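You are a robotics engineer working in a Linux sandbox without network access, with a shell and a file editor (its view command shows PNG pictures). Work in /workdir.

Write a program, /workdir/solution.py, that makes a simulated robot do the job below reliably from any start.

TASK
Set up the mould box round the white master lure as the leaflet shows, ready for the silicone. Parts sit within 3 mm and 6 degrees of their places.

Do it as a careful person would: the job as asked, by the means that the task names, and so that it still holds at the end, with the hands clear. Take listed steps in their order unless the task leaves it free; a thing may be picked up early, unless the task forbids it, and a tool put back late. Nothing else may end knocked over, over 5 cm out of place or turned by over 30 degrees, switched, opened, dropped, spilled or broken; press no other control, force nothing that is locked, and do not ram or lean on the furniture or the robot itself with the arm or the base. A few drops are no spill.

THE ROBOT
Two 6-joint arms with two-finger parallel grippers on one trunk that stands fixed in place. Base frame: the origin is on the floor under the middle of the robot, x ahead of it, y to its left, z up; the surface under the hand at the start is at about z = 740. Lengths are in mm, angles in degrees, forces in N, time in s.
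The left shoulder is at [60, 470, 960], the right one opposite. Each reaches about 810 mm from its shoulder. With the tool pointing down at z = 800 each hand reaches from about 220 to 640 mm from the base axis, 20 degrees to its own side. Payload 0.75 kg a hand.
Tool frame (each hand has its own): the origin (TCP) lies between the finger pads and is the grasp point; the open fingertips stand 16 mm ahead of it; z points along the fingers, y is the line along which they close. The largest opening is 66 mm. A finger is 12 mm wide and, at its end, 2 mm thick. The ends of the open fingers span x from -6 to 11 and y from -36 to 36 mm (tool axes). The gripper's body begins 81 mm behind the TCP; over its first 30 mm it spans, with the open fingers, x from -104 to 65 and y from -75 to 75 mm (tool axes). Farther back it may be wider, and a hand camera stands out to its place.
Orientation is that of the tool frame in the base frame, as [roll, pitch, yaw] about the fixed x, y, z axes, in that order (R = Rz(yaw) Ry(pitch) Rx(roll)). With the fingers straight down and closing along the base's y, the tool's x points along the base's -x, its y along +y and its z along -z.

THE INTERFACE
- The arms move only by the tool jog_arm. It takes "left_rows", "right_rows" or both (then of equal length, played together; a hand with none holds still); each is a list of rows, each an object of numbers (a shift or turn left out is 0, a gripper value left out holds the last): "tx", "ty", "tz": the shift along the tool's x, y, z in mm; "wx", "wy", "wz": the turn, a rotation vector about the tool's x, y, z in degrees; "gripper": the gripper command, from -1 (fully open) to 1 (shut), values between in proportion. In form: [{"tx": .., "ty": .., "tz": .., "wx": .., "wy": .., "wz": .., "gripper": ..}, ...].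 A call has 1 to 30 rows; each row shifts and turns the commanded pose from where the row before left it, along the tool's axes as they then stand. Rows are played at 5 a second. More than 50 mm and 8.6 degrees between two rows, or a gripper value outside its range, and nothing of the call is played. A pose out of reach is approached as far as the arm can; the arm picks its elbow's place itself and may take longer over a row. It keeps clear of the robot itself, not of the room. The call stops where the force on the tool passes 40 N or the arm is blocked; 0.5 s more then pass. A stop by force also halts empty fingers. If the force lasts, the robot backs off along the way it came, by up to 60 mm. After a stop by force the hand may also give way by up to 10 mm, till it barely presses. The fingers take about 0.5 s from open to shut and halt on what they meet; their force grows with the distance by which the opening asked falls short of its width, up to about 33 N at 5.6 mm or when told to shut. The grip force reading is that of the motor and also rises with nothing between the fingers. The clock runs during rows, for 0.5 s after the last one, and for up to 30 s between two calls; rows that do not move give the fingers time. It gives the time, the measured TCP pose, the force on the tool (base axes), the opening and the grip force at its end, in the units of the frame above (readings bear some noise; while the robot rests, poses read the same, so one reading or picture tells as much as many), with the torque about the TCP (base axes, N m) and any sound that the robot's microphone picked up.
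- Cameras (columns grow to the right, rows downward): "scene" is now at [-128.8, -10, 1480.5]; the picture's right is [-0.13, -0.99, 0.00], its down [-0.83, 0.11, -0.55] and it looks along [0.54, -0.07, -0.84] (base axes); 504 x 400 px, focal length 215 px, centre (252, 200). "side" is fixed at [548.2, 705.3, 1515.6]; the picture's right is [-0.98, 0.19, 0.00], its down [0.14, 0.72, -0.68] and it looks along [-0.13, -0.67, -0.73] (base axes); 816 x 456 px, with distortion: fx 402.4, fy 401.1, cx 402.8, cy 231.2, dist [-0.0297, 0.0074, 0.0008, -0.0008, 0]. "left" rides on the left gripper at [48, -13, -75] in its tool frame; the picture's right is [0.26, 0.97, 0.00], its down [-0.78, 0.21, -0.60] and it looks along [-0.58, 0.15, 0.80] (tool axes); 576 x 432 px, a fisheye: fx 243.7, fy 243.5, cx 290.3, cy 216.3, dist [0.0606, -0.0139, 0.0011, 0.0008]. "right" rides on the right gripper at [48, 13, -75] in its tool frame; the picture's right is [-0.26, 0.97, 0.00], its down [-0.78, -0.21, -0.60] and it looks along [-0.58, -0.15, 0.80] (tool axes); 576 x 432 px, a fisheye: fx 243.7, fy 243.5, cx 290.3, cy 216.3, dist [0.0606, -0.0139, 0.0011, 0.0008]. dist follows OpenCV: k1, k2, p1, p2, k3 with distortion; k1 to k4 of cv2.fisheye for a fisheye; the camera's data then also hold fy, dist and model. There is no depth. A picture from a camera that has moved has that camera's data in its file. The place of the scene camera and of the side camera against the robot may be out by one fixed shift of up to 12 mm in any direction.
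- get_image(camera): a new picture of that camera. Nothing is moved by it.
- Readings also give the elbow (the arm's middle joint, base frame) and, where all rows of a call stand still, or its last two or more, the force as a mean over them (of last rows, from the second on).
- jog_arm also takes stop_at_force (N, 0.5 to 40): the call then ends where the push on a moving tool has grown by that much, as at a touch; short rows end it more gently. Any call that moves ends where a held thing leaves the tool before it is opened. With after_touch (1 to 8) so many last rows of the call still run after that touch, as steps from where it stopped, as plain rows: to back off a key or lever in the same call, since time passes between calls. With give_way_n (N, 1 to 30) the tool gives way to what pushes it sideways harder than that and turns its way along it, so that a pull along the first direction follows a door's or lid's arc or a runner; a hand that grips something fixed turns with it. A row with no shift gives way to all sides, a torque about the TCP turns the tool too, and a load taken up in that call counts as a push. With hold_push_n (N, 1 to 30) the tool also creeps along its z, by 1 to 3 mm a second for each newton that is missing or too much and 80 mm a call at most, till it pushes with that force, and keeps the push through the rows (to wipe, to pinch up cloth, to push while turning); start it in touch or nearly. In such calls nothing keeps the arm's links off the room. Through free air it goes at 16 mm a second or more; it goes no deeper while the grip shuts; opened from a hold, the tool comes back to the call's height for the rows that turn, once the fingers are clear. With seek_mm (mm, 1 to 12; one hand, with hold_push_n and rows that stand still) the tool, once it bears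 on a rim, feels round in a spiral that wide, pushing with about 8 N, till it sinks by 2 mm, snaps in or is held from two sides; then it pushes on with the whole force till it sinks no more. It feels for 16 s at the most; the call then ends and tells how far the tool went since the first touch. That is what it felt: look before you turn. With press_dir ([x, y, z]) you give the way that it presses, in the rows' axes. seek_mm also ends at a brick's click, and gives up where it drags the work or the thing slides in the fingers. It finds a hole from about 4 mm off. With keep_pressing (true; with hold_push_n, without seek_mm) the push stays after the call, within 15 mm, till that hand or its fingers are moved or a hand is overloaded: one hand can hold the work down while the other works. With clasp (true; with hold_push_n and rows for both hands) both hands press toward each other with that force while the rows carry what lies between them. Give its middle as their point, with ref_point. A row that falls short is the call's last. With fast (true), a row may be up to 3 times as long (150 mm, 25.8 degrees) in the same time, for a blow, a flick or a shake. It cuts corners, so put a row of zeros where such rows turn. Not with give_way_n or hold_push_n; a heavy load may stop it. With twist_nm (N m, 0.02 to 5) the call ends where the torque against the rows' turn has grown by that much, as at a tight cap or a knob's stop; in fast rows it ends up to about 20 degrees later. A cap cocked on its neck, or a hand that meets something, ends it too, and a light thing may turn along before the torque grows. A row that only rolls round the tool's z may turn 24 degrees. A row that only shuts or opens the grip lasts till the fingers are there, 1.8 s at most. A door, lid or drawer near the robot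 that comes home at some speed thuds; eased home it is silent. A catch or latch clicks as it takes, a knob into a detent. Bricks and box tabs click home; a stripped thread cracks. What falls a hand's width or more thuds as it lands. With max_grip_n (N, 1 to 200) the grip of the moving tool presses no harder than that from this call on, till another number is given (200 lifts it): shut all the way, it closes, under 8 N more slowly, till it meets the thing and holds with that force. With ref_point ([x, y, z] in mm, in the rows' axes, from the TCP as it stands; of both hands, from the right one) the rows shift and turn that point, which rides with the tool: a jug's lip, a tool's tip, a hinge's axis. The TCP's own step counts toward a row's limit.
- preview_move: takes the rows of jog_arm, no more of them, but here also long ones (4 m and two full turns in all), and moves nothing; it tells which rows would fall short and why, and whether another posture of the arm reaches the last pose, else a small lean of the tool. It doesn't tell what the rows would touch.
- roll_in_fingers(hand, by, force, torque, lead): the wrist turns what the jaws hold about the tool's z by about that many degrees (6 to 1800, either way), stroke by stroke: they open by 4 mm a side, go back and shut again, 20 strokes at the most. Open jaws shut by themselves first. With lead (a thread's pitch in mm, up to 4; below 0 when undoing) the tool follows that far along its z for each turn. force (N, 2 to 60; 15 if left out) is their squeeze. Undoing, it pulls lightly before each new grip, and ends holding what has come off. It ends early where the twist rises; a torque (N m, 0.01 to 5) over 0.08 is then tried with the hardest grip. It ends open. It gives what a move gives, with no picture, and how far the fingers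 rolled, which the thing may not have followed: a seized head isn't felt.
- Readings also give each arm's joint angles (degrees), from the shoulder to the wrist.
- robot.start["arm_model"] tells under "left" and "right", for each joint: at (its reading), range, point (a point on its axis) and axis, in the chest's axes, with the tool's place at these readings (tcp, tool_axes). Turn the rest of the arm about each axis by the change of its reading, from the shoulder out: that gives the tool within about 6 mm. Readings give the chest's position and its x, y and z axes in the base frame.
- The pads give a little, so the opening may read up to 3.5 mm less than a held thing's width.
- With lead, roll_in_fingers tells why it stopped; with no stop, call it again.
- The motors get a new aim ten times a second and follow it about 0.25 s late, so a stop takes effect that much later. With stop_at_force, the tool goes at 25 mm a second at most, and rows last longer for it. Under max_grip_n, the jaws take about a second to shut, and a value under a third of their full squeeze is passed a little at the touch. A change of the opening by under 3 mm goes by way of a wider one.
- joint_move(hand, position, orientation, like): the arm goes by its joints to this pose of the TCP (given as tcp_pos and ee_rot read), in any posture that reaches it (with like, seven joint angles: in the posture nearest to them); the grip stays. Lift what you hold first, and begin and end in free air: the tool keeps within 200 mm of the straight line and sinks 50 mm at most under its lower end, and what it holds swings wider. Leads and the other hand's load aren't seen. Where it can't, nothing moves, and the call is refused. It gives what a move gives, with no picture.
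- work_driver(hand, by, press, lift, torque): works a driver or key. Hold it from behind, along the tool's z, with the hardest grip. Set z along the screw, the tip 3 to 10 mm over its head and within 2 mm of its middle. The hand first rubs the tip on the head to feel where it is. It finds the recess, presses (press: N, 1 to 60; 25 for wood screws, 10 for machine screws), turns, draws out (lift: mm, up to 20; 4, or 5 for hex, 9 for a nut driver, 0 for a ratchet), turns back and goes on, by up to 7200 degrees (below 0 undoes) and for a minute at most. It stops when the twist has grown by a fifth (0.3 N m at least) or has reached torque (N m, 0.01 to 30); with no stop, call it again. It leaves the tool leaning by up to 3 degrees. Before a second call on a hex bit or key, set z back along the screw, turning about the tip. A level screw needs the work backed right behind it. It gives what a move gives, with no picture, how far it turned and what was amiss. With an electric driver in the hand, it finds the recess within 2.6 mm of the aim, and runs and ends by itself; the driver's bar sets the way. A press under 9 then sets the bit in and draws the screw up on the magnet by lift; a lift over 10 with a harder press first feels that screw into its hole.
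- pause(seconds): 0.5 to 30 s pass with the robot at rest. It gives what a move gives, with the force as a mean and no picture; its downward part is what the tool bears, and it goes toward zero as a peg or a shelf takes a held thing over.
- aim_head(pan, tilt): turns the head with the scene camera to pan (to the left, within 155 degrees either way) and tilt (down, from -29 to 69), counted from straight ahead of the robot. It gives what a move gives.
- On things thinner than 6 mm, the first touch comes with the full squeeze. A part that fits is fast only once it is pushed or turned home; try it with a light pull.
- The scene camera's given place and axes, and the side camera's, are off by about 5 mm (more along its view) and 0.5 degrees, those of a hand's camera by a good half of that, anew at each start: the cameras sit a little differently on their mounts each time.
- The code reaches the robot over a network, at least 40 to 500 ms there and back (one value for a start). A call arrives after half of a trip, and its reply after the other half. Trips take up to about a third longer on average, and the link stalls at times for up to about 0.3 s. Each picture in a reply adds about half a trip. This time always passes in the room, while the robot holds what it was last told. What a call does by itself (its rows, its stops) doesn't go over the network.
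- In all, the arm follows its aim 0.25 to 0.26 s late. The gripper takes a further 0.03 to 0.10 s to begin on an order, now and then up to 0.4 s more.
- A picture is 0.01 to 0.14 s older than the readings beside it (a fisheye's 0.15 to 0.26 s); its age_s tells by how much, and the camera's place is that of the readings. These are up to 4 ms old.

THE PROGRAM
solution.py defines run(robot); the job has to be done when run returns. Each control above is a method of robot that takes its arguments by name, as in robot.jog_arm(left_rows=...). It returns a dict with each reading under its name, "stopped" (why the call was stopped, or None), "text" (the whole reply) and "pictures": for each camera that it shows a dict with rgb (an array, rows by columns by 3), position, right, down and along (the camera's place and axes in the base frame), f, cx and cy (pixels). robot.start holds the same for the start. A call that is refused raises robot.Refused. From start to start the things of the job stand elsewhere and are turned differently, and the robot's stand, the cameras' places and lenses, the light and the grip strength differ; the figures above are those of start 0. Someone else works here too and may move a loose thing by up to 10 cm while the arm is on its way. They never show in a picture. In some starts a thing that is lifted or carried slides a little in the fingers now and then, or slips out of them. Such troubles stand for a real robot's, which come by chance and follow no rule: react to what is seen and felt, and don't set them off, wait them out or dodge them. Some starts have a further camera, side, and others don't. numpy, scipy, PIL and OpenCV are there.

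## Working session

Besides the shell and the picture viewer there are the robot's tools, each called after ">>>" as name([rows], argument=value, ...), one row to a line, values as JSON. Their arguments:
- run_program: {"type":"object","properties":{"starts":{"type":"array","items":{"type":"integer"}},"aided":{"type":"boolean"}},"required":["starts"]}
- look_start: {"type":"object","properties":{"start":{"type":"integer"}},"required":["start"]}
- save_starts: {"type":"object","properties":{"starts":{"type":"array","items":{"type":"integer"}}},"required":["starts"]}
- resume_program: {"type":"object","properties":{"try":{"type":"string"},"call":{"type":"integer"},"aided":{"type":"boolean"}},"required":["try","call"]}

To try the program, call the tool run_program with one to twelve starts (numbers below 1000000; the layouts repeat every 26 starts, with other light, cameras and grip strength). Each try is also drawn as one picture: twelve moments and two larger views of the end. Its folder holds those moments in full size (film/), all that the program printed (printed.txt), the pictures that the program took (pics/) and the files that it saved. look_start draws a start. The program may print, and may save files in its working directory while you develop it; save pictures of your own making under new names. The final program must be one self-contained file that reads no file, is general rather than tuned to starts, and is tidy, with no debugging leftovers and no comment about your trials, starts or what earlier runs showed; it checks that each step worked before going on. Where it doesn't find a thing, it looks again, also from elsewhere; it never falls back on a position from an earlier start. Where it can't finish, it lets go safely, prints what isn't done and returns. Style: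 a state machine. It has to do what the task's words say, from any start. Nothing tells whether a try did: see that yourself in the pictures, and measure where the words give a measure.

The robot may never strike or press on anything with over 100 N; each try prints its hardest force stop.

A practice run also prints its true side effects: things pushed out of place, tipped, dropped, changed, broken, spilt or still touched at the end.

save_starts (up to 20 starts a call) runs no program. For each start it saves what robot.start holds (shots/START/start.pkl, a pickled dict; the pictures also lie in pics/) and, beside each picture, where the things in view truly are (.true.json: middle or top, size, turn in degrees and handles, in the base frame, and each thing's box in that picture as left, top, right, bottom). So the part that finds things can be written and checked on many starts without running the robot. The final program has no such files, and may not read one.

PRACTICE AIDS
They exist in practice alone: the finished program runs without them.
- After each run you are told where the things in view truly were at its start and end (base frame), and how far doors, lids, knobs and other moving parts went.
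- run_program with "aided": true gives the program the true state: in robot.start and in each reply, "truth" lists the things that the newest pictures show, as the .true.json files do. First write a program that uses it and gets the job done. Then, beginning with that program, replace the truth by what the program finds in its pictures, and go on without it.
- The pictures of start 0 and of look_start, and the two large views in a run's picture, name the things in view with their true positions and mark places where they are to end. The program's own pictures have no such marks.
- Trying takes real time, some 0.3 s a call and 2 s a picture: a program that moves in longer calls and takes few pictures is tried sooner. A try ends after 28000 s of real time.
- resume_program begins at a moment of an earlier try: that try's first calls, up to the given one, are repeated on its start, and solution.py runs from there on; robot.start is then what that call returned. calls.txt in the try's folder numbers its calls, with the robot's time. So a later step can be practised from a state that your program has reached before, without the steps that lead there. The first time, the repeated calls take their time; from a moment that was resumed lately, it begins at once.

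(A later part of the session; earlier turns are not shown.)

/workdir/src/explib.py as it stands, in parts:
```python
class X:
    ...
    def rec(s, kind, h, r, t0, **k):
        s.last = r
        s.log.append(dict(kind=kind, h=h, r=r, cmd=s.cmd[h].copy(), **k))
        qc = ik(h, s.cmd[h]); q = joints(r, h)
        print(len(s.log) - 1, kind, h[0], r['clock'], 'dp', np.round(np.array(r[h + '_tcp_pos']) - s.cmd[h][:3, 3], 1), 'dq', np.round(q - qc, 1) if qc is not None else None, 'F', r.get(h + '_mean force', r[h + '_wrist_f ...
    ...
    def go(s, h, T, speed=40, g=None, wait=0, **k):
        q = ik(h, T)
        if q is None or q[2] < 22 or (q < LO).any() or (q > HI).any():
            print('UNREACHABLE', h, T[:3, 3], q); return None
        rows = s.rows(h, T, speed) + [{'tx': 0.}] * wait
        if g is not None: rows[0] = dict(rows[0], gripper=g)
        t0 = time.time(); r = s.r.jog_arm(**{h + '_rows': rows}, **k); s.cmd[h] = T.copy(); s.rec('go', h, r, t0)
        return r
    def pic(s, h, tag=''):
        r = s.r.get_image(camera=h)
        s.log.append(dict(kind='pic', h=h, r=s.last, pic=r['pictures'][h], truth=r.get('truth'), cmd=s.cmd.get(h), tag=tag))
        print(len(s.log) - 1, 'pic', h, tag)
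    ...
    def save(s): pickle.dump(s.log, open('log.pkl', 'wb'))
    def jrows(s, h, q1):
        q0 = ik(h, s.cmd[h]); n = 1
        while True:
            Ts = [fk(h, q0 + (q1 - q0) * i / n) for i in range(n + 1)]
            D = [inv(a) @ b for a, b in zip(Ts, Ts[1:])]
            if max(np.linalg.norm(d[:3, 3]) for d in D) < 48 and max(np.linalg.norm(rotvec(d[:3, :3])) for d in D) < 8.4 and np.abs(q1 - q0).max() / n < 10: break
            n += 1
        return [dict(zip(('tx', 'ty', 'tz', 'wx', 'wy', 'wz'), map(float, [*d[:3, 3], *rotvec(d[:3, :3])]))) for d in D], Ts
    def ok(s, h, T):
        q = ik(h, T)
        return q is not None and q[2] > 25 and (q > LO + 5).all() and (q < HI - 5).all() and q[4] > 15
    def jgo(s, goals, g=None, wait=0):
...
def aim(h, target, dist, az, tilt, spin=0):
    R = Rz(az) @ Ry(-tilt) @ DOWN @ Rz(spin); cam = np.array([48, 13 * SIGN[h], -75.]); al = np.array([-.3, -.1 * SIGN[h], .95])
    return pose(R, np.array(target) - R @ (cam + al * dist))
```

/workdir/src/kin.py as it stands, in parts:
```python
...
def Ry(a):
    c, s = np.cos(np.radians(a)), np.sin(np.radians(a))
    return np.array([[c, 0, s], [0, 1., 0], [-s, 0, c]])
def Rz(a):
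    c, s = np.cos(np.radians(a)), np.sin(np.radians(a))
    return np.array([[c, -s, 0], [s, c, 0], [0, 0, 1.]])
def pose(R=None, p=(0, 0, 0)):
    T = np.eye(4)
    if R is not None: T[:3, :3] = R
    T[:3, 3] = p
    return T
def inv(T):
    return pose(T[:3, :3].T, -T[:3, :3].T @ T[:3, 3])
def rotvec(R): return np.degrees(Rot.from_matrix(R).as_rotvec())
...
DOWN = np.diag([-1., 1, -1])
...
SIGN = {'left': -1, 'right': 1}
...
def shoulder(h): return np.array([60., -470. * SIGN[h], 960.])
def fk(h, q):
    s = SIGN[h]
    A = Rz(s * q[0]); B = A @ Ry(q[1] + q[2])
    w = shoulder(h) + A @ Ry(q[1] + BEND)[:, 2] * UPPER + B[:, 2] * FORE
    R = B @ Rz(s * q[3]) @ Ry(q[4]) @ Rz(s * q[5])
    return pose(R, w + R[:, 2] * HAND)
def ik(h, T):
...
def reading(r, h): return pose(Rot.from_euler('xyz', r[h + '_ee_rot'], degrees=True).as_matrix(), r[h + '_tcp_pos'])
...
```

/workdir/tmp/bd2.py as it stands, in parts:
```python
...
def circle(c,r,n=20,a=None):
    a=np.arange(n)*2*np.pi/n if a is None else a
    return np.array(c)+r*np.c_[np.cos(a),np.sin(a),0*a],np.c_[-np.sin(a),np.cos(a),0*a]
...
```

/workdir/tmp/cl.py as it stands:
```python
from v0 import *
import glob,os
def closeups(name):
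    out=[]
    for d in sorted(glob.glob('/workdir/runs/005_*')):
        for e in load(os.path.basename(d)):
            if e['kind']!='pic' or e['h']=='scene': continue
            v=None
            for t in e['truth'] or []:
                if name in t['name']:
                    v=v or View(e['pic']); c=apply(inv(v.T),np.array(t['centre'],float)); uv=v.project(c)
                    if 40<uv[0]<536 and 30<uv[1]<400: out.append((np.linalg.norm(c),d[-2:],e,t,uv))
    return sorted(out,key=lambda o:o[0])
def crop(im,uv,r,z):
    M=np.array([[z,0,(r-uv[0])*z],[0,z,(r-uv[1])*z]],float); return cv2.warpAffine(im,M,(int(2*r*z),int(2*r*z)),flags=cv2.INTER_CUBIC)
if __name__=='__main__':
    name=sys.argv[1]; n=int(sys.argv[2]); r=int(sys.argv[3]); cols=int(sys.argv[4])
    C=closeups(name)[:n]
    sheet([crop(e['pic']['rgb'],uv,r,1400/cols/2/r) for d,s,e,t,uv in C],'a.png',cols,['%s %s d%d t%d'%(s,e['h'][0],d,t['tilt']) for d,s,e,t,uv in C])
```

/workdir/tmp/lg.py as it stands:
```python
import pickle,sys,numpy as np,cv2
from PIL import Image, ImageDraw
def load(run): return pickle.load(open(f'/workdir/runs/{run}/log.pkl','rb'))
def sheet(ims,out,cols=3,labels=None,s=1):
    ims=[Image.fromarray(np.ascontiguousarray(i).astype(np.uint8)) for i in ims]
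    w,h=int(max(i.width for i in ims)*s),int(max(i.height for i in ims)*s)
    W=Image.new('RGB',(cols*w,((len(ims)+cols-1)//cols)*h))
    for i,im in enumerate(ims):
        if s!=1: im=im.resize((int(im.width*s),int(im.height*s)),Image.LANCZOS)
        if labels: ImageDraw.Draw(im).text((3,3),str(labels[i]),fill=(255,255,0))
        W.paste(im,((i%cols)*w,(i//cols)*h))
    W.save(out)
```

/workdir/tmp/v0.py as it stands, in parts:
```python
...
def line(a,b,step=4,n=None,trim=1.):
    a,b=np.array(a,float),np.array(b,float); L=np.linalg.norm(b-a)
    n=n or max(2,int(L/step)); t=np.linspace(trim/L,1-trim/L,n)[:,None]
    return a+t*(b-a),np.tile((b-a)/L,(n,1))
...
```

View /workdir/tmp/a.png

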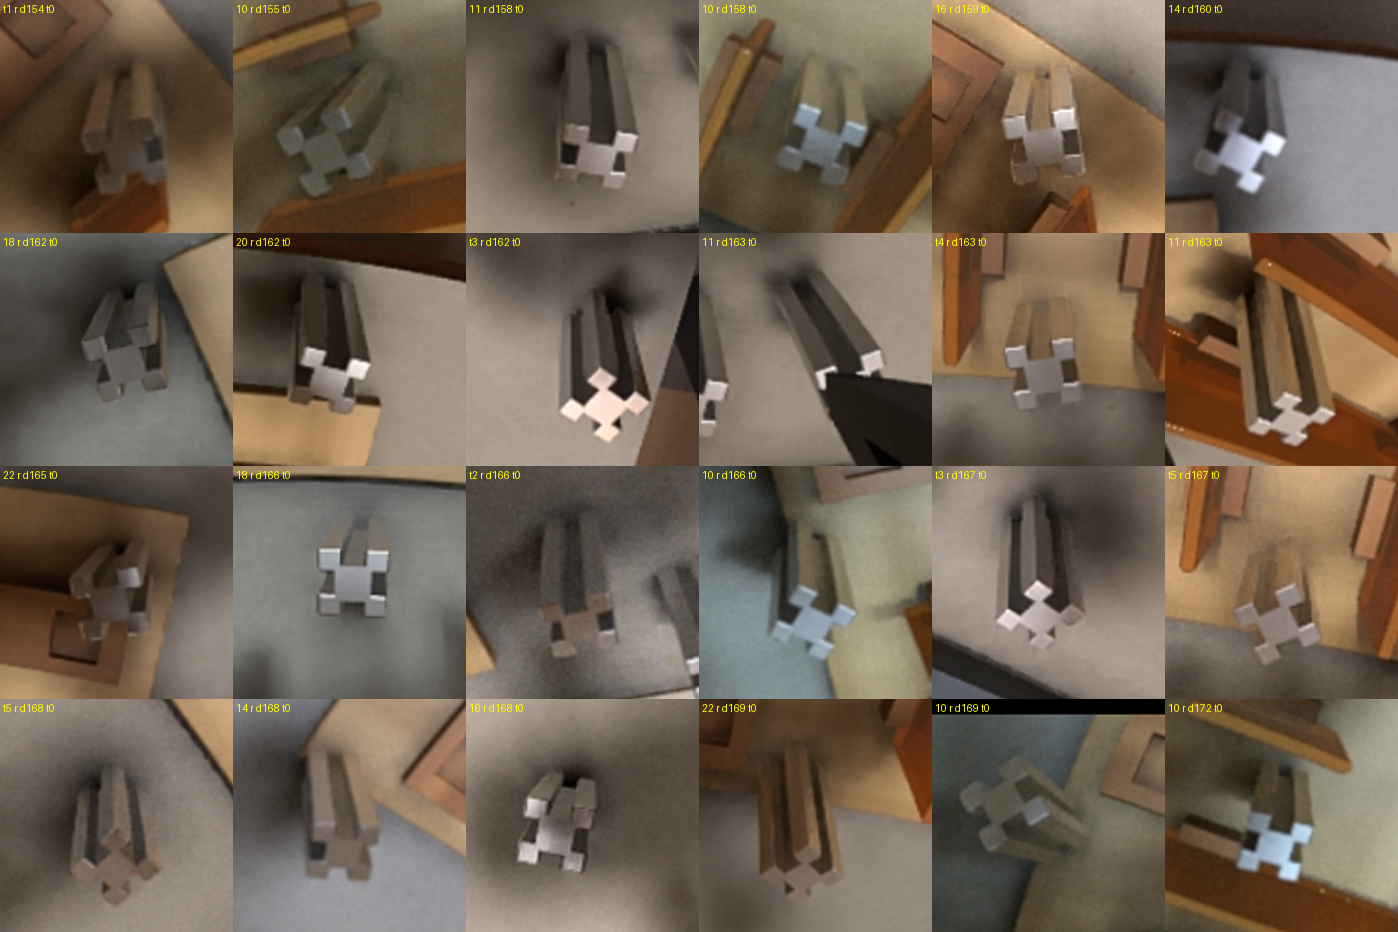

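```bash
cd /workdir/tmp; cat > cl2.py <<'E'
from cl import *
ims=[];lab=[]
for name,n,r in (('peg',12,25),('wedge',12,40)):
    C=closeups(name)[:n]
    ims+=[crop(e['pic']['rgb'],uv,r,1400/6/2/r) for d,s,e,t,uv in C]; lab+=['%s %s d%d t%d'%(s,e['h'][0],d,t['tilt']) for d,s,e,t,uv in C]
sheet(ims,'a.png',6,lab)
ims=[];lab=[]
for name,n,r in (('lure',4,130),('long',4,170),('short',4,80)):
    C=closeups(name)[:n]
    ims+=[crop(e['pic']['rgb'],uv,r,1400/4/2/r) for d,s,e,t,uv in C]; lab+=['%s %s d%d t%d'%(s,e['h'][0],d,t['tilt']) for d,s,e,t,uv in C]
sheet(ims,'b.png',4,lab)
E
python3 cl2.py
```

```text
(no output)
```

View /workdir/tmp/a.png

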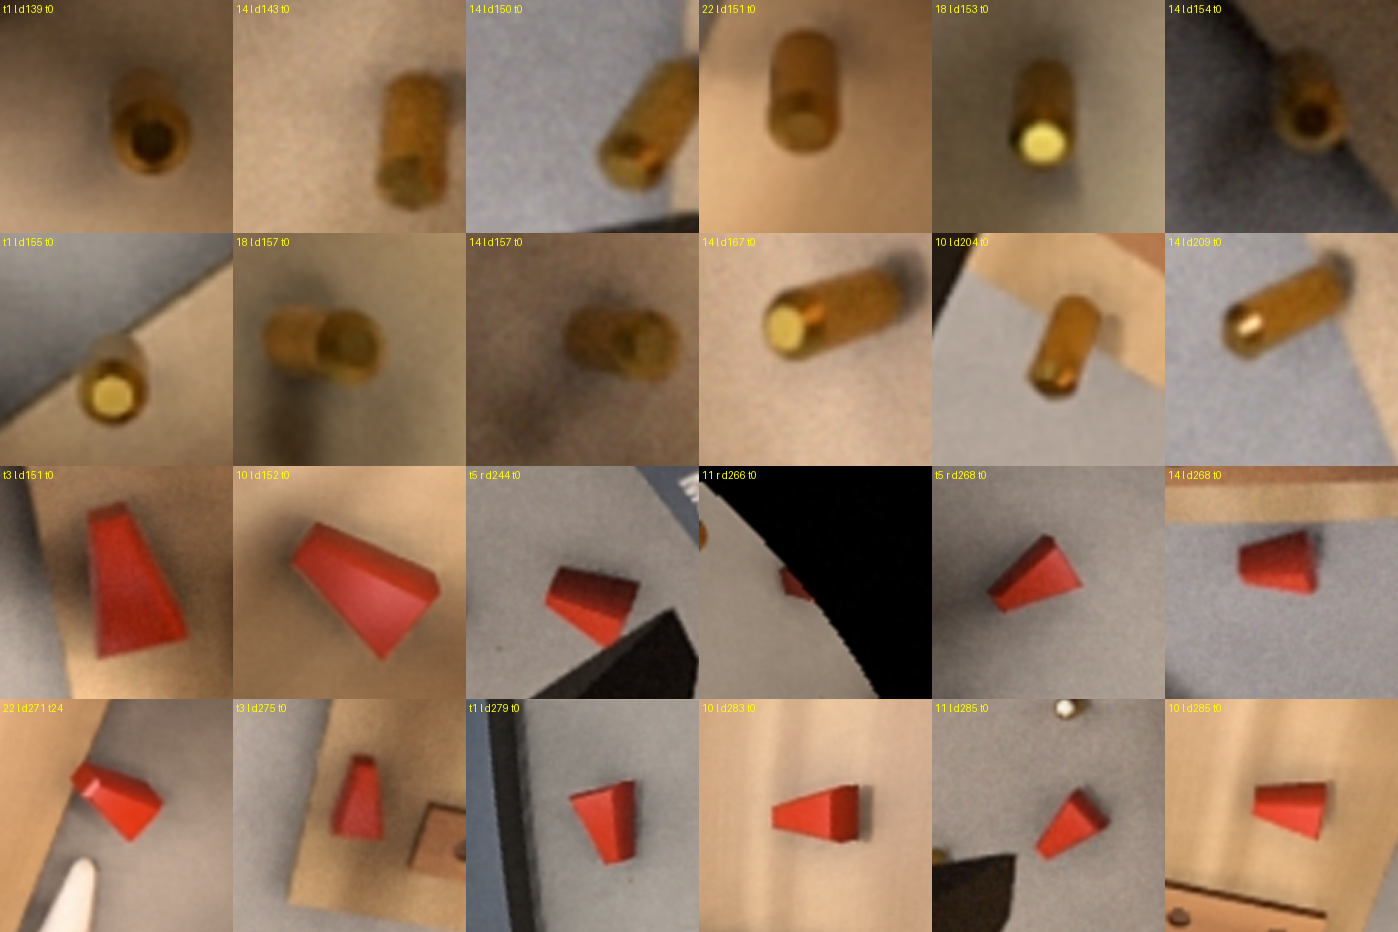

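View /workdir/tmp/b.png

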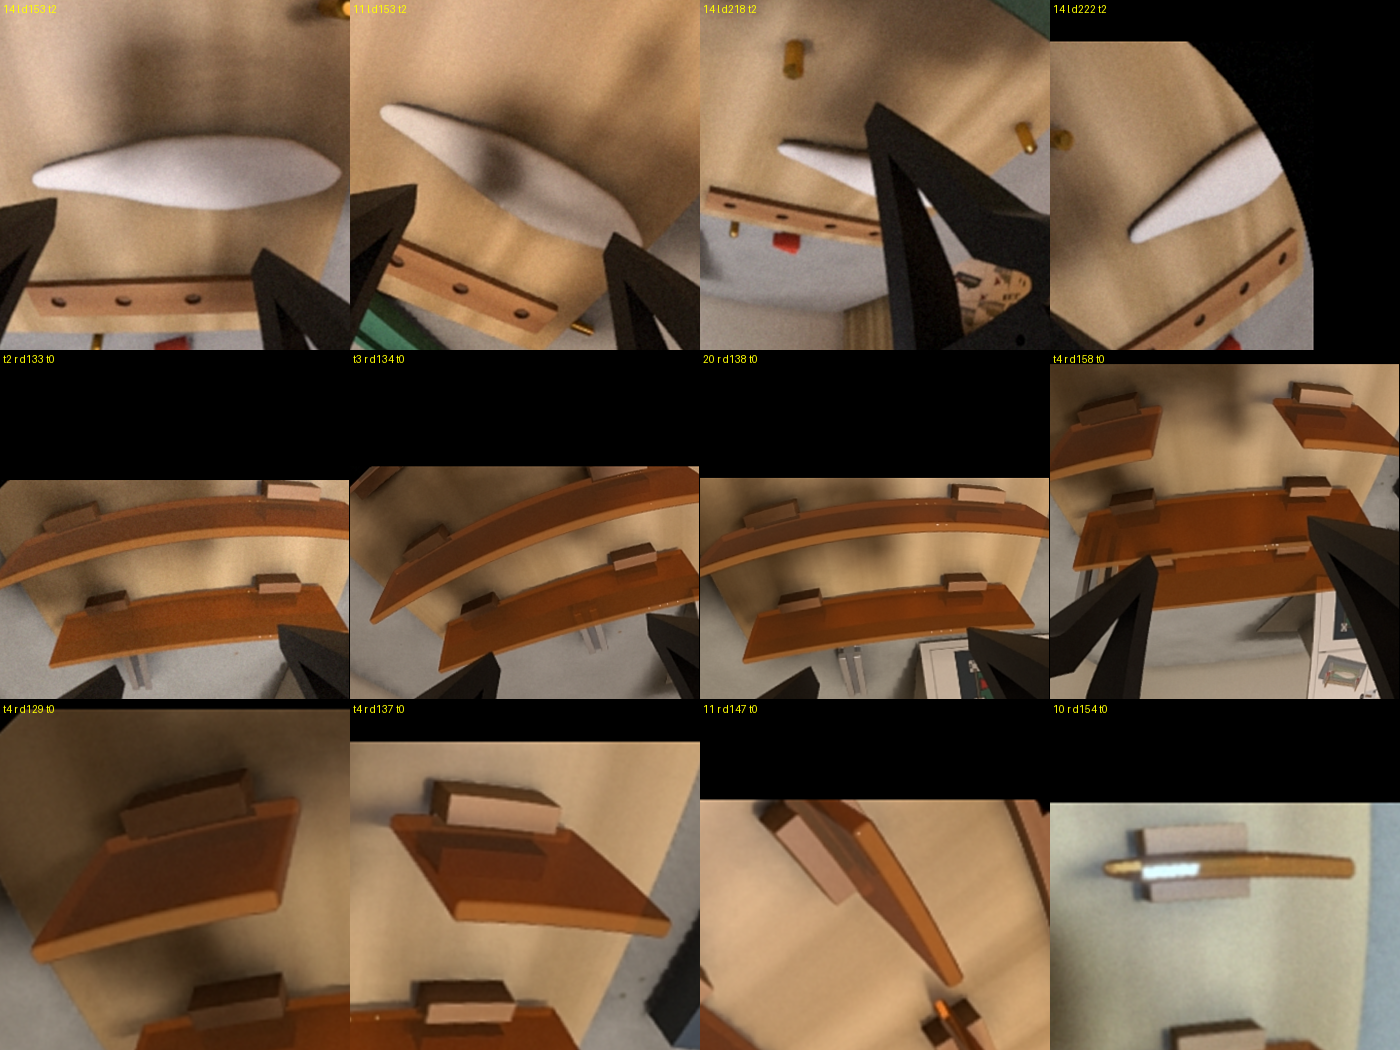

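```bash
cd /workdir; cat > src/exp4.py <<'E'
def run(robot):
    x = X(robot); x.rec = lambda kind, h, r, t0, **k: (setattr(x, 'last', r), x.log.append(dict(kind=kind, h=h, r=r, cmd=x.cmd[h].copy(), **k)))
    global print
    print = lambda *a, **k: None
    try: body(x)
    finally: x.save()
def row(d): return dict(zip(('tx', 'ty', 'tz', 'wx', 'wy', 'wz'), map(float, [*d[:3, 3], *rotvec(d[:3, :3])])))
def body(x):
    rng = np.random.default_rng(int(x.r.start['left_tcp_pos'][0] * 10))
    def m(h, p, az, tilt): return pose(Rz(az * SIGN[h]) @ Ry(-tilt) @ DOWN, (p[0], -SIGN[h] * p[1], p[2]))
    x.jgo({h: m(h, (330, 330, 980), 0, 0) for h in SIGN})
    for p, az, tilt in (((330, 330, 900), 0, 0), ((560, 300, 900), 20, 15), ((450, 130, 900), 40, 25)):
        x.jgo({h: m(h, p, az, tilt) for h in SIGN}, wait=1)
        q0 = {h: ik(h, x.cmd[h]) for h in SIGN}; d = {h: np.zeros(6) for h in SIGN}; sg = {h: np.ones(6) for h in SIGN}
        for i in range(50):
            rows = {}; n = int(rng.choice([1, 2, 4])); w = int(rng.choice([0, 0, 2]))
            for h in SIGN:
                sg[h] = np.where(np.abs(d[h]) > 2.5, -np.sign(d[h]), sg[h] * np.where(rng.random(6) < .12, -1, 1))
                e = d[h] + sg[h] * rng.choice([0, .05, .1, .2, .4, .8, 1.5], 6)
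                Ts = [fk(h, q0[h] + d[h] + (e - d[h]) * k / n) for k in range(n + 1)]; d[h] = e
                rows[h + '_rows'] = [row(inv(a) @ b) for a, b in zip(Ts, Ts[1:])] + [{'tx': 0.}] * w; x.cmd[h] = Ts[-1]
            r = x.r.jog_arm(**rows)
            for h in SIGN: x.rec('step', h, r, 0, n=n, w=w)
            if i % 16 == 15:
                for s in (.5, 3, 6):
                    r = x.r.pause(seconds=s)
                    for h in SIGN: x.rec('pause', h, r, 0)
    home = {h: m(h, (330, 400, 950), 0, 0) for h in SIGN}
    x.jgo(home)
    x.r.aim_head(pan=0, tilt=45); x.pic('scene', 'survey')
    things = list({(t['name'], tuple(t['centre'])): t for t in x.log[-1]['truth'] + x.r.start['truth']}.values())
    def views(h, name, n, dist, zmin, tl=(-10, 35)):
        ts = [t for t in things if name in t['name']]
        for k in range(n):
            c = np.array(ts[k % len(ts)]['centre'], float); d = c - shoulder(h); az0 = np.degrees(np.arctan2(d[1], d[0]))
            for _ in range(300):
                G = aim(h, c + rng.normal(size=3) * (20, 20, 0), rng.uniform(*dist), az0 + rng.uniform(-110, 110), rng.uniform(*tl))
                if x.ok(h, G) and G[2, 3] > zmin and (G[0, 3] < 560 or abs(G[1, 3] + 80) > 380) and G[1, 3] > -520 and (name == 'plate' or G[1, 3] > 0): break
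            else: continue
            _, Ts = x.jrows(h, ik(h, G))
            if min(T[2, 3] for T in Ts) < min(G[2, 3], x.cmd[h][2, 3]) - 5: x.jgo({h: home[h]})
            x.jgo({h: G}, wait=2); x.pic(h, name)
        x.jgo({h: home[h]})
    views('right', 'plate', 14, (170, 300), 850, (-20, 45))
    views('left', 'plate', 14, (170, 300), 850, (-20, 45))
    for name, n in (('lure', 5), ('wedge', 5), ('peg', 6)): views('left', name, n, (120, 170), 815, (-15, 25))
    x.jgo({'left': m('left', (400, 130, 1080), 0, 0)})
    for spin in (0, 90, 170):
        G = pose(Rz(60) @ Ry(-70) @ DOWN @ Rz(spin), (420, 70, 930)); q = ik('right', G)
        x.jgo({'right': G}, wait=2); x.pic('left', 'gripper'); x.pic('scene', 'gripper')
E
cat src/kin.py src/explib.py src/exp4.py > solution.py; python3 -c "
import sys; sys.path.insert(0,'src')
from kin import *
for spin in (0,90,170,-90):
  print(ik('right',pose(Rz(60) @ Ry(-70) @ DOWN @ Rz(spin), (420, 70, 930))))
print(ik('left',pose(DOWN,(400,130,1080))))"
```

```text
[  54.81106925   34.39604999   91.42889298  162.55494464   16.46825007
 -165.00864868]
[ 54.81106925  34.39604999  91.42889298 162.55494464  16.46825007
 -75.00864868]
[ 54.81106925  34.39604999  91.42889298 162.55494464  16.46825007
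   4.99135132]
[ 54.81106925  34.39604999  91.42889298 162.55494464  16.46825007
 104.99135132]
[ 45.          27.71124863  46.45663067  -0.         105.8321207
  45.        ]
```

```bash
cd /workdir; python3 -c "
import sys; sys.path.insert(0,'src')
from kin import *
for spin in (0,90,170,-90):
  print(ik('right',pose(Rz(100) @ Ry(-70) @ DOWN @ Rz(spin), (420, 90, 920))))
print(ik('left',pose(DOWN,(400,60,1060))))"
sed -i 's/Rz(60) @ Ry(-70) @ DOWN @ Rz(spin), (420, 70, 930)/Rz(100) @ Ry(-70) @ DOWN @ Rz(spin), (420, 90, 920)/; s/(400, 130, 1080)/(400, 60, 1065)/; s/for spin in (0, 90, 170)/for spin in (0, 90, 180)/' src/exp4.py; cat src/kin.py src/explib.py src/exp4.py > solution.py
```

```text
[  43.698222     49.89238627   63.56334832   82.26162895   52.09051631
 -104.68094509]
[ 43.698222    49.89238627  63.56334832  82.26162895  52.09051631
 -14.68094509]
[43.698222   49.89238627 63.56334832 82.26162895 52.09051631 65.31905491]
[ 43.698222    49.89238627  63.56334832  82.26162895  52.09051631
 165.31905491]
None
```

```bash
cd /workdir; sed -i "s/m('left', (400, 60, 1065), 0, 0)/m('left', (400, 130, 1065), 0, 10)/" src/exp4.py; grep -n "1065" src/exp4.py; python3 -c "
import sys; sys.path.insert(0,'src')
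from kin import *
print(ik('left',pose(Ry(-10)@DOWN,(400,130,1065))))"; cat src/kin.py src/explib.py src/exp4.py > solution.py
```

```text
47:    x.jgo({'left': m('left', (400, 130, 1065), 0, 10)})
[48.07674134 20.26641438 61.89565861 -7.42483833 91.10949354 47.49578358]
```

>>> run_program(starts=[0,1,3,5,10,14], aided=true)

```text
start 0: the program ran to its end; ended at 458 s after 288 calls; force stops 0; side effects: none; picture: runs/006_start0/film.png
truly, at the start (base frame, mm): mould plate middle [434.0, -88.0, 751.0], turned 149.0 degrees; parting bed middle [428.0, 194.0, 757.0], turned -38.0 degrees; master lure middle [657.0, 262.0, 749.0], turned -94.0 degrees; sprue wedge middle [520.0, 436.0, 750.0], turned -47.0 degrees; brass key peg middle [624.0, 387.0, 750.0], turned 13.0 degrees; brass key peg middle [286.0, 145.0, 750.0], turned -148.0 degrees; brass key peg middle [427.0, 386.0, 759.0], turned -154.0 degrees; brass key peg middle [612.0, -20.0, 750.0], turned 73.0 degrees; grooved corner post middle [275.0, -436.0, 771.0], turned -167.0 degrees; grooved corner post middle [651.0, -303.0, 750.0], turned -153.0 degrees; grooved corner post middle [329.0, -302.0, 780.0], turned -87.0 degrees; grooved corner post middle [659.0, -342.0, 771.0], turned 110.0 degrees; long mould wall middle [579.0, -389.0, 777.0], turned -83.0 degrees; long mould wall middle [515.0, -397.0, 777.0], turned -83.0 degrees; short mould wall middle [443.0, -351.0, 777.0], turned -83.0 degrees; short mould wall middle [457.0, -460.0, 777.0], turned -83.0 degrees
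truly, at the end (base frame, mm): mould plate middle [434.0, -88.0, 751.0], turned 149.0 degrees; parting bed middle [428.0, 194.0, 757.0], turned -38.0 degrees; master lure middle [657.0, 262.0, 749.0], turned -94.0 degrees; sprue wedge middle [520.0, 436.0, 750.0], turned -47.0 degrees; brass key peg middle [624.0, 387.0, 750.0], turned 13.0 degrees; brass key peg middle [286.0, 145.0, 750.0], turned -148.0 degrees; brass key peg middle [427.0, 386.0, 759.0], turned -154.0 degrees; brass key peg middle [612.0, -20.0, 750.0], turned 73.0 degrees; grooved corner post middle [275.0, -436.0, 771.0], turned -167.0 degrees; grooved corner post middle [651.0, -303.0, 750.0], turned -153.0 degrees; grooved corner post middle [329.0, -302.0, 780.0], turned -87.0 degrees; grooved corner post middle [659.0, -342.0, 771.0], turned 110.0 degrees; long mould wall middle [579.0, -389.0, 777.0], turned -83.0 degrees; long mould wall middle [515.0, -397.0, 777.0], turned -83.0 degrees; short mould wall middle [443.0, -351.0, 777.0], turned -83.0 degrees; short mould wall middle [457.0, -460.0, 777.0], turned -83.0 degrees

start 1: the program ran to its end; ended at 483 s after 281 calls; force stops 0; side effects: none; picture: runs/006_start1/film.png
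truly, at the start (base frame, mm): mould plate middle [462.0, -120.0, 751.0], turned 92.0 degrees; parting bed middle [401.0, 276.0, 757.0], turned -100.0 degrees; master lure middle [718.0, 251.0, 749.0], turned 121.0 degrees; sprue wedge middle [449.0, 51.0, 750.0], turned -168.0 degrees; brass key peg middle [628.0, 366.0, 750.0], turned 6.0 degrees; brass key peg middle [530.0, 133.0, 759.0], turned 0.0 degrees; brass key peg middle [368.0, 354.0, 759.0], turned -96.0 degrees; brass key peg middle [457.0, 298.0, 759.0], turned -75.0 degrees; grooved corner post middle [459.0, -323.0, 780.0], turned -26.0 degrees; grooved corner post middle [386.0, -252.0, 753.0], turned 180.0 degrees; grooved corner post middle [633.0, -216.0, 771.0], turned -31.0 degrees; grooved corner post middle [498.0, -565.0, 750.0], turned 178.0 degrees; long mould wall middle [618.0, -413.0, 777.0], turned -90.0 degrees; long mould wall middle [553.0, -413.0, 777.0], turned -90.0 degrees; short mould wall middle [488.0, -358.0, 777.0], turned -90.0 degrees; short mould wall middle [488.0, -468.0, 777.0], turned -90.0 degrees
truly, at the end (base frame, mm): mould plate middle [462.0, -120.0, 751.0], turned 92.0 degrees; parting bed middle [401.0, 276.0, 757.0], turned -100.0 degrees; master lure middle [718.0, 251.0, 749.0], turned 121.0 degrees; sprue wedge middle [449.0, 51.0, 750.0], turned -168.0 degrees; brass key peg middle [628.0, 366.0, 750.0], turned 6.0 degrees; brass key peg middle [530.0, 133.0, 759.0], turned 0.0 degrees; brass key peg middle [368.0, 354.0, 759.0], turned -96.0 degrees; brass key peg middle [457.0, 298.0, 759.0], turned -75.0 degrees; grooved corner post middle [459.0, -323.0, 780.0], turned -26.0 degrees; grooved corner post middle [386.0, -252.0, 753.0],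 turned 180.0 degrees; grooved corner post middle [633.0, -216.0, 771.0], turned -31.0 degrees; grooved corner post middle [498.0, -565.0, 750.0], turned 178.0 degrees; long mould wall middle [618.0, -413.0, 777.0], turned -90.0 degrees; long mould wall middle [553.0, -413.0, 777.0], turned -90.0 degrees; short mould wall middle [488.0, -358.0, 777.0], turned -90.0 degrees; short mould wall middle [488.0, -468.0, 777.0], turned -90.0 degrees

start 3: the program ran to its end; ended at 446 s after 289 calls; force stops 0; side effects: none; picture: runs/006_start3/film.png
truly, at the start (base frame, mm): mould plate middle [483.0, -45.0, 751.0], turned 72.0 degrees; parting bed middle [464.0, 433.0, 755.0], turned -152.0 degrees; master lure middle [631.0, 392.0, 749.0], turned 72.0 degrees; sprue wedge middle [529.0, 187.0, 759.0], turned 2.0 degrees; brass key peg middle [324.0, 112.0, 750.0], turned -67.0 degrees; brass key peg middle [265.0, 139.0, 750.0], turned 141.0 degrees; brass key peg middle [315.0, 378.0, 759.0], turned 106.0 degrees; brass key peg middle [643.0, 238.0, 750.0], turned -102.0 degrees; grooved corner post middle [642.0, -354.0, 750.0], turned 88.0 degrees; grooved corner post middle [335.0, -70.0, 771.0], turned 155.0 degrees; grooved corner post middle [432.0, -211.0, 750.0], turned -10.0 degrees; grooved corner post middle [281.0, -210.0, 771.0], turned 151.0 degrees; long mould wall middle [580.0, -367.0, 777.0], turned -91.0 degrees; long mould wall middle [515.0, -366.0, 777.0], turned -91.0 degrees; short mould wall middle [451.0, -310.0, 777.0], turned -91.0 degrees; short mould wall middle [449.0, -420.0, 777.0], turned -91.0 degrees
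truly, at the end (base frame, mm): mould plate middle [483.0, -45.0, 751.0], turned 72.0 degrees; parting bed middle [464.0, 433.0, 755.0], turned -152.0 degrees; master lure middle [631.0, 392.0, 749.0], turned 72.0 degrees; sprue wedge middle [529.0, 187.0, 759.0], turned 2.0 degrees; brass key peg middle [324.0, 112.0, 750.0], turned -67.0 degrees; brass key peg middle [265.0, 139.0, 750.0], turned 141.0 degrees; brass key peg middle [315.0, 378.0, 759.0], turned 106.0 degrees; brass key peg middle [643.0, 238.0, 750.0], turned -102.0 degrees; grooved corner post middle [642.0, -354.0, 750.0], turned 88.0 degrees; grooved corner post middle [335.0, -70.0, 771.0], turned 155.0 degrees; grooved corner post middle [432.0, -211.0, 750.0], turned -10.0 degrees; grooved corner post middle [281.0, -210.0, 771.0], turned 151.0 degrees; long mould wall middle [580.0, -367.0, 777.0], turned -91.0 degrees; long mould wall middle [515.0, -366.0, 777.0], turned -91.0 degrees; short mould wall middle [451.0, -310.0, 777.0], turned -91.0 degrees; short mould wall middle [449.0, -420.0, 777.0], turned -91.0 degrees

start 5: the program ran to its end; ended at 473 s after 283 calls; force stops 0; side effects: none; picture: runs/006_start5/film.png
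truly, at the start (base frame, mm): mould plate middle [346.0, -80.0, 751.0], turned -95.0 degrees; parting bed middle [366.0, 312.0, 757.0], turned 82.0 degrees; master lure middle [513.0, 129.0, 753.0], turned 113.0 degrees; sprue wedge middle [459.0, -92.0, 750.0], turned 119.0 degrees; brass key peg middle [574.0, 309.0, 759.0], turned 148.0 degrees; brass key peg middle [574.0, 358.0, 759.0], turned -169.0 degrees; brass key peg middle [610.0, 95.0, 750.0], turned 105.0 degrees; brass key peg middle [610.0, 143.0, 750.0], turned 157.0 degrees; grooved corner post middle [428.0, -520.0, 771.0], turned -174.0 degrees; grooved corner post middle [515.0, -124.0, 771.0], turned 73.0 degrees; grooved corner post middle [625.0, -196.0, 771.0], turned -68.0 degrees; grooved corner post middle [496.0, -449.0, 780.0], turned -53.0 degrees; long mould wall middle [597.0, -361.0, 777.0], turned -90.0 degrees; long mould wall middle [532.0, -360.0, 777.0], turned -90.0 degrees; short mould wall middle [467.0, -305.0, 777.0], turned -90.0 degrees; short mould wall middle [467.0, -415.0, 777.0], turned -90.0 degrees
truly, at the end (base frame, mm): mould plate middle [346.0, -80.0, 751.0], turned -95.0 degrees; parting bed middle [366.0, 312.0, 757.0], turned 82.0 degrees; master lure middle [513.0, 129.0, 753.0], turned 113.0 degrees; sprue wedge middle [459.0, -92.0, 750.0], turned 119.0 degrees; brass key peg middle [574.0, 309.0, 759.0], turned 148.0 degrees; brass key peg middle [574.0, 358.0, 759.0], turned -169.0 degrees; brass key peg middle [610.0, 95.0, 750.0], turned 105.0 degrees; brass key peg middle [610.0, 143.0, 750.0], turned 157.0 degrees; grooved corner post middle [428.0, -520.0, 771.0], turned -174.0 degrees; grooved corner post middle [515.0, -124.0, 771.0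], turned 73.0 degrees; grooved corner post middle [625.0, -196.0, 771.0], turned -68.0 degrees; grooved corner post middle [496.0, -449.0, 780.0], turned -53.0 degrees; long mould wall middle [597.0, -361.0, 777.0], turned -90.0 degrees; long mould wall middle [532.0, -360.0, 777.0], turned -90.0 degrees; short mould wall middle [467.0, -305.0, 777.0], turned -90.0 degrees; short mould wall middle [467.0, -415.0, 777.0], turned -90.0 degrees

start 10: the program ran to its end; ended at 458 s after 292 calls; force stops 0; side effects: none; picture: runs/006_start10/film.png
truly, at the start (base frame, mm): mould plate middle [481.0, -106.0, 751.0], turned -3.0 degrees; parting bed middle [340.0, 107.0, 754.0], turned -43.0 degrees; master lure middle [700.0, 290.0, 749.0], turned 27.0 degrees; sprue wedge middle [486.0, 336.0, 759.0], turned 96.0 degrees; brass key peg middle [493.0, 20.0, 750.0], turned -142.0 degrees; brass key peg middle [591.0, 338.0, 759.0], turned -132.0 degrees; brass key peg middle [580.0, 138.0, 750.0], turned 100.0 degrees; brass key peg middle [466.0, 141.0, 750.0], turned 27.0 degrees; grooved corner post middle [401.0, -478.0, 780.0], turned 47.0 degrees; grooved corner post middle [264.0, -452.0, 750.0], turned 141.0 degrees; grooved corner post middle [313.0, -216.0, 771.0], turned -134.0 degrees; grooved corner post middle [467.0, -405.0, 780.0], turned 97.0 degrees; long mould wall middle [568.0, -363.0, 777.0], turned -90.0 degrees; long mould wall middle [503.0, -363.0, 777.0], turned -90.0 degrees; short mould wall middle [438.0, -308.0, 777.0], turned -90.0 degrees; short mould wall middle [438.0, -418.0, 777.0], turned -90.0 degrees
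truly, at the end (base frame, mm): mould plate middle [481.0, -106.0, 751.0], turned -3.0 degrees; parting bed middle [340.0, 107.0, 754.0], turned -43.0 degrees; master lure middle [751.0, 360.0, 749.0], turned 20.0 degrees; sprue wedge middle [486.0, 336.0, 759.0], turned 96.0 degrees; brass key peg middle [493.0, 20.0, 750.0], turned -142.0 degrees; brass key peg middle [591.0, 338.0, 759.0], turned -132.0 degrees; brass key peg middle [580.0, 138.0, 750.0], turned 100.0 degrees; brass key peg middle [466.0, 141.0, 750.0], turned 27.0 degrees; grooved corner post middle [401.0, -478.0, 780.0], turned 47.0 degrees; grooved corner post middle [264.0, -452.0, 750.0], turned 141.0 degrees; grooved corner post middle [313.0, -216.0, 771.0], turned -134.0 degrees; grooved corner post middle [467.0, -405.0, 780.0], turned 97.0 degrees; long mould wall middle [568.0, -363.0, 777.0], turned -90.0 degrees; long mould wall middle [503.0, -363.0, 777.0], turned -90.0 degrees; short mould wall middle [438.0, -308.0, 777.0], turned -90.0 degrees; short mould wall middle [438.0, -418.0, 777.0], turned -90.0 degrees

start 14: the program ran to its end; ended at 485 s after 288 calls; force stops 0; side effects: none; picture: runs/006_start14/film.png
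truly, at the start (base frame, mm): mould plate middle [485.0, -75.0, 751.0], turned -58.0 degrees; parting bed middle [352.0, 280.0, 756.0], turned 89.0 degrees; master lure middle [512.0, 307.0, 758.0], turned -91.0 degrees; sprue wedge middle [672.0, 291.0, 750.0], turned 100.0 degrees; brass key peg middle [441.0, 220.0, 759.0], turned 126.0 degrees; brass key peg middle [443.0, 157.0, 759.0], turned -63.0 degrees; brass key peg middle [654.0, 232.0, 750.0], turned -147.0 degrees; brass key peg middle [439.0, 370.0, 759.0], turned -55.0 degrees; grooved corner post middle [651.0, -187.0, 771.0], turned -116.0 degrees; grooved corner post middle [405.0, -521.0, 780.0], turned -148.0 degrees; grooved corner post middle [316.0, -275.0, 771.0], turned 156.0 degrees; grooved corner post middle [708.0, -395.0, 750.0], turned 56.0 degrees; long mould wall middle [634.0, -373.0, 777.0], turned -83.0 degrees; long mould wall middle [570.0, -381.0, 777.0], turned -83.0 degrees; short mould wall middle [499.0, -334.0, 777.0], turned -83.0 degrees; short mould wall middle [512.0, -443.0, 777.0], turned -83.0 degrees
truly, at the end (base frame, mm): mould plate middle [485.0, -75.0, 751.0], turned -58.0 degrees; parting bed middle [352.0, 280.0, 756.0], turned 89.0 degrees; master lure middle [512.0, 307.0, 758.0], turned -91.0 degrees; sprue wedge middle [672.0, 291.0, 750.0], turned 100.0 degrees; brass key peg middle [441.0, 220.0, 759.0], turned 126.0 degrees; brass key peg middle [443.0, 157.0, 759.0], turned -63.0 degrees; brass key peg middle [654.0, 232.0, 750.0], turned -147.0 degrees; brass key peg middle [439.0, 370.0, 759.0], turned -55.0 degrees; grooved corner post middle [651.0, -187.0, 771.0], turned -116.0 degrees; grooved corner post middle [405.0, -521.0,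 780.0], turned -148.0 degrees; grooved corner post middle [316.0, -275.0, 771.0], turned 156.0 degrees; grooved corner post middle [708.0, -395.0, 750.0], turned 56.0 degrees; long mould wall middle [634.0, -373.0, 777.0], turned -83.0 degrees; long mould wall middle [570.0, -381.0, 777.0], turned -83.0 degrees; short mould wall middle [499.0, -334.0, 777.0], turned -83.0 degrees; short mould wall middle [512.0, -443.0, 777.0], turned -83.0 degrees
```

```bash
cd /workdir/tmp; python3 -c "import matplotlib" ; cat > fr.py <<'E'
from v0 import *
def series(run,h):
    L=[e for e in load(run) if e['h']==h and e['kind'] in('step','pause','go')]
    C=np.array([ik(h,e['cmd']) for e in L]); Q=np.array([ik(h,reading(e['r'],h)) for e in L]); return L,C,Q
def plot(xs,ys,W=460,H=300,title='',lines=True):
    im=np.full((H,W,3),255,np.uint8); x0,x1,y0,y1=min(map(np.min,xs)),max(map(np.max,xs)),min(map(np.min,ys)),max(map(np.max,ys))
    f=lambda x,y:(int(20+(x-x0)/(x1-x0+1e-9)*(W-30)),int(H-20-(y-y0)/(y1-y0+1e-9)*(H-40)))
    st=10**np.floor(np.log10((y1-y0)/2+1e-9))
    for y in np.arange(np.ceil(y0/st)*st,y1,st): cv2.line(im,f(x0,y),f(x1,y),(225,225,225)); cv2.putText(im,'%.2g'%y,(0,f(x0,y)[1]),0,.3,(0,0,0))
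    for k,(x,y) in enumerate(zip(xs,ys)):
        c=[(200,0,0),(0,140,0),(0,0,220),(200,120,0),(150,0,150),(0,150,150)][k%6]
        for i in range(len(x)):
            cv2.circle(im,f(x[i],y[i]),2,c,-1)
            if i and lines: cv2.line(im,f(x[i-1],y[i-1]),f(x[i],y[i]),c,1,cv2.LINE_AA)
    cv2.putText(im,title+' x %.1f..%.1f'%(x0,x1),(30,12),0,.4,(0,0,0)); return im
if __name__=='__main__':
    ims=[]
    for run,h in (('006_start0','right'),('006_start3','left')):
        L,C,Q=series(run,h); go=[i for i,e in enumerate(L) if e['kind']=='go'][1:5]
        for j in range(6):
            ims.append(plot([C[a:b,j]-C[a,j] for a,b in zip(go,go[1:])],[Q[a:b,j]-C[a:b,j] for a,b in zip(go,go[1:])],title='%s j%d'%(h,j)))
    sheet(ims,'a.png',3)
E
python3 fr.py
```

```text
Traceback (most recent call last):
  File "<string>", line 1, in <module>
    import matplotlib
ModuleNotFoundError: No module named 'matplotlib'
```

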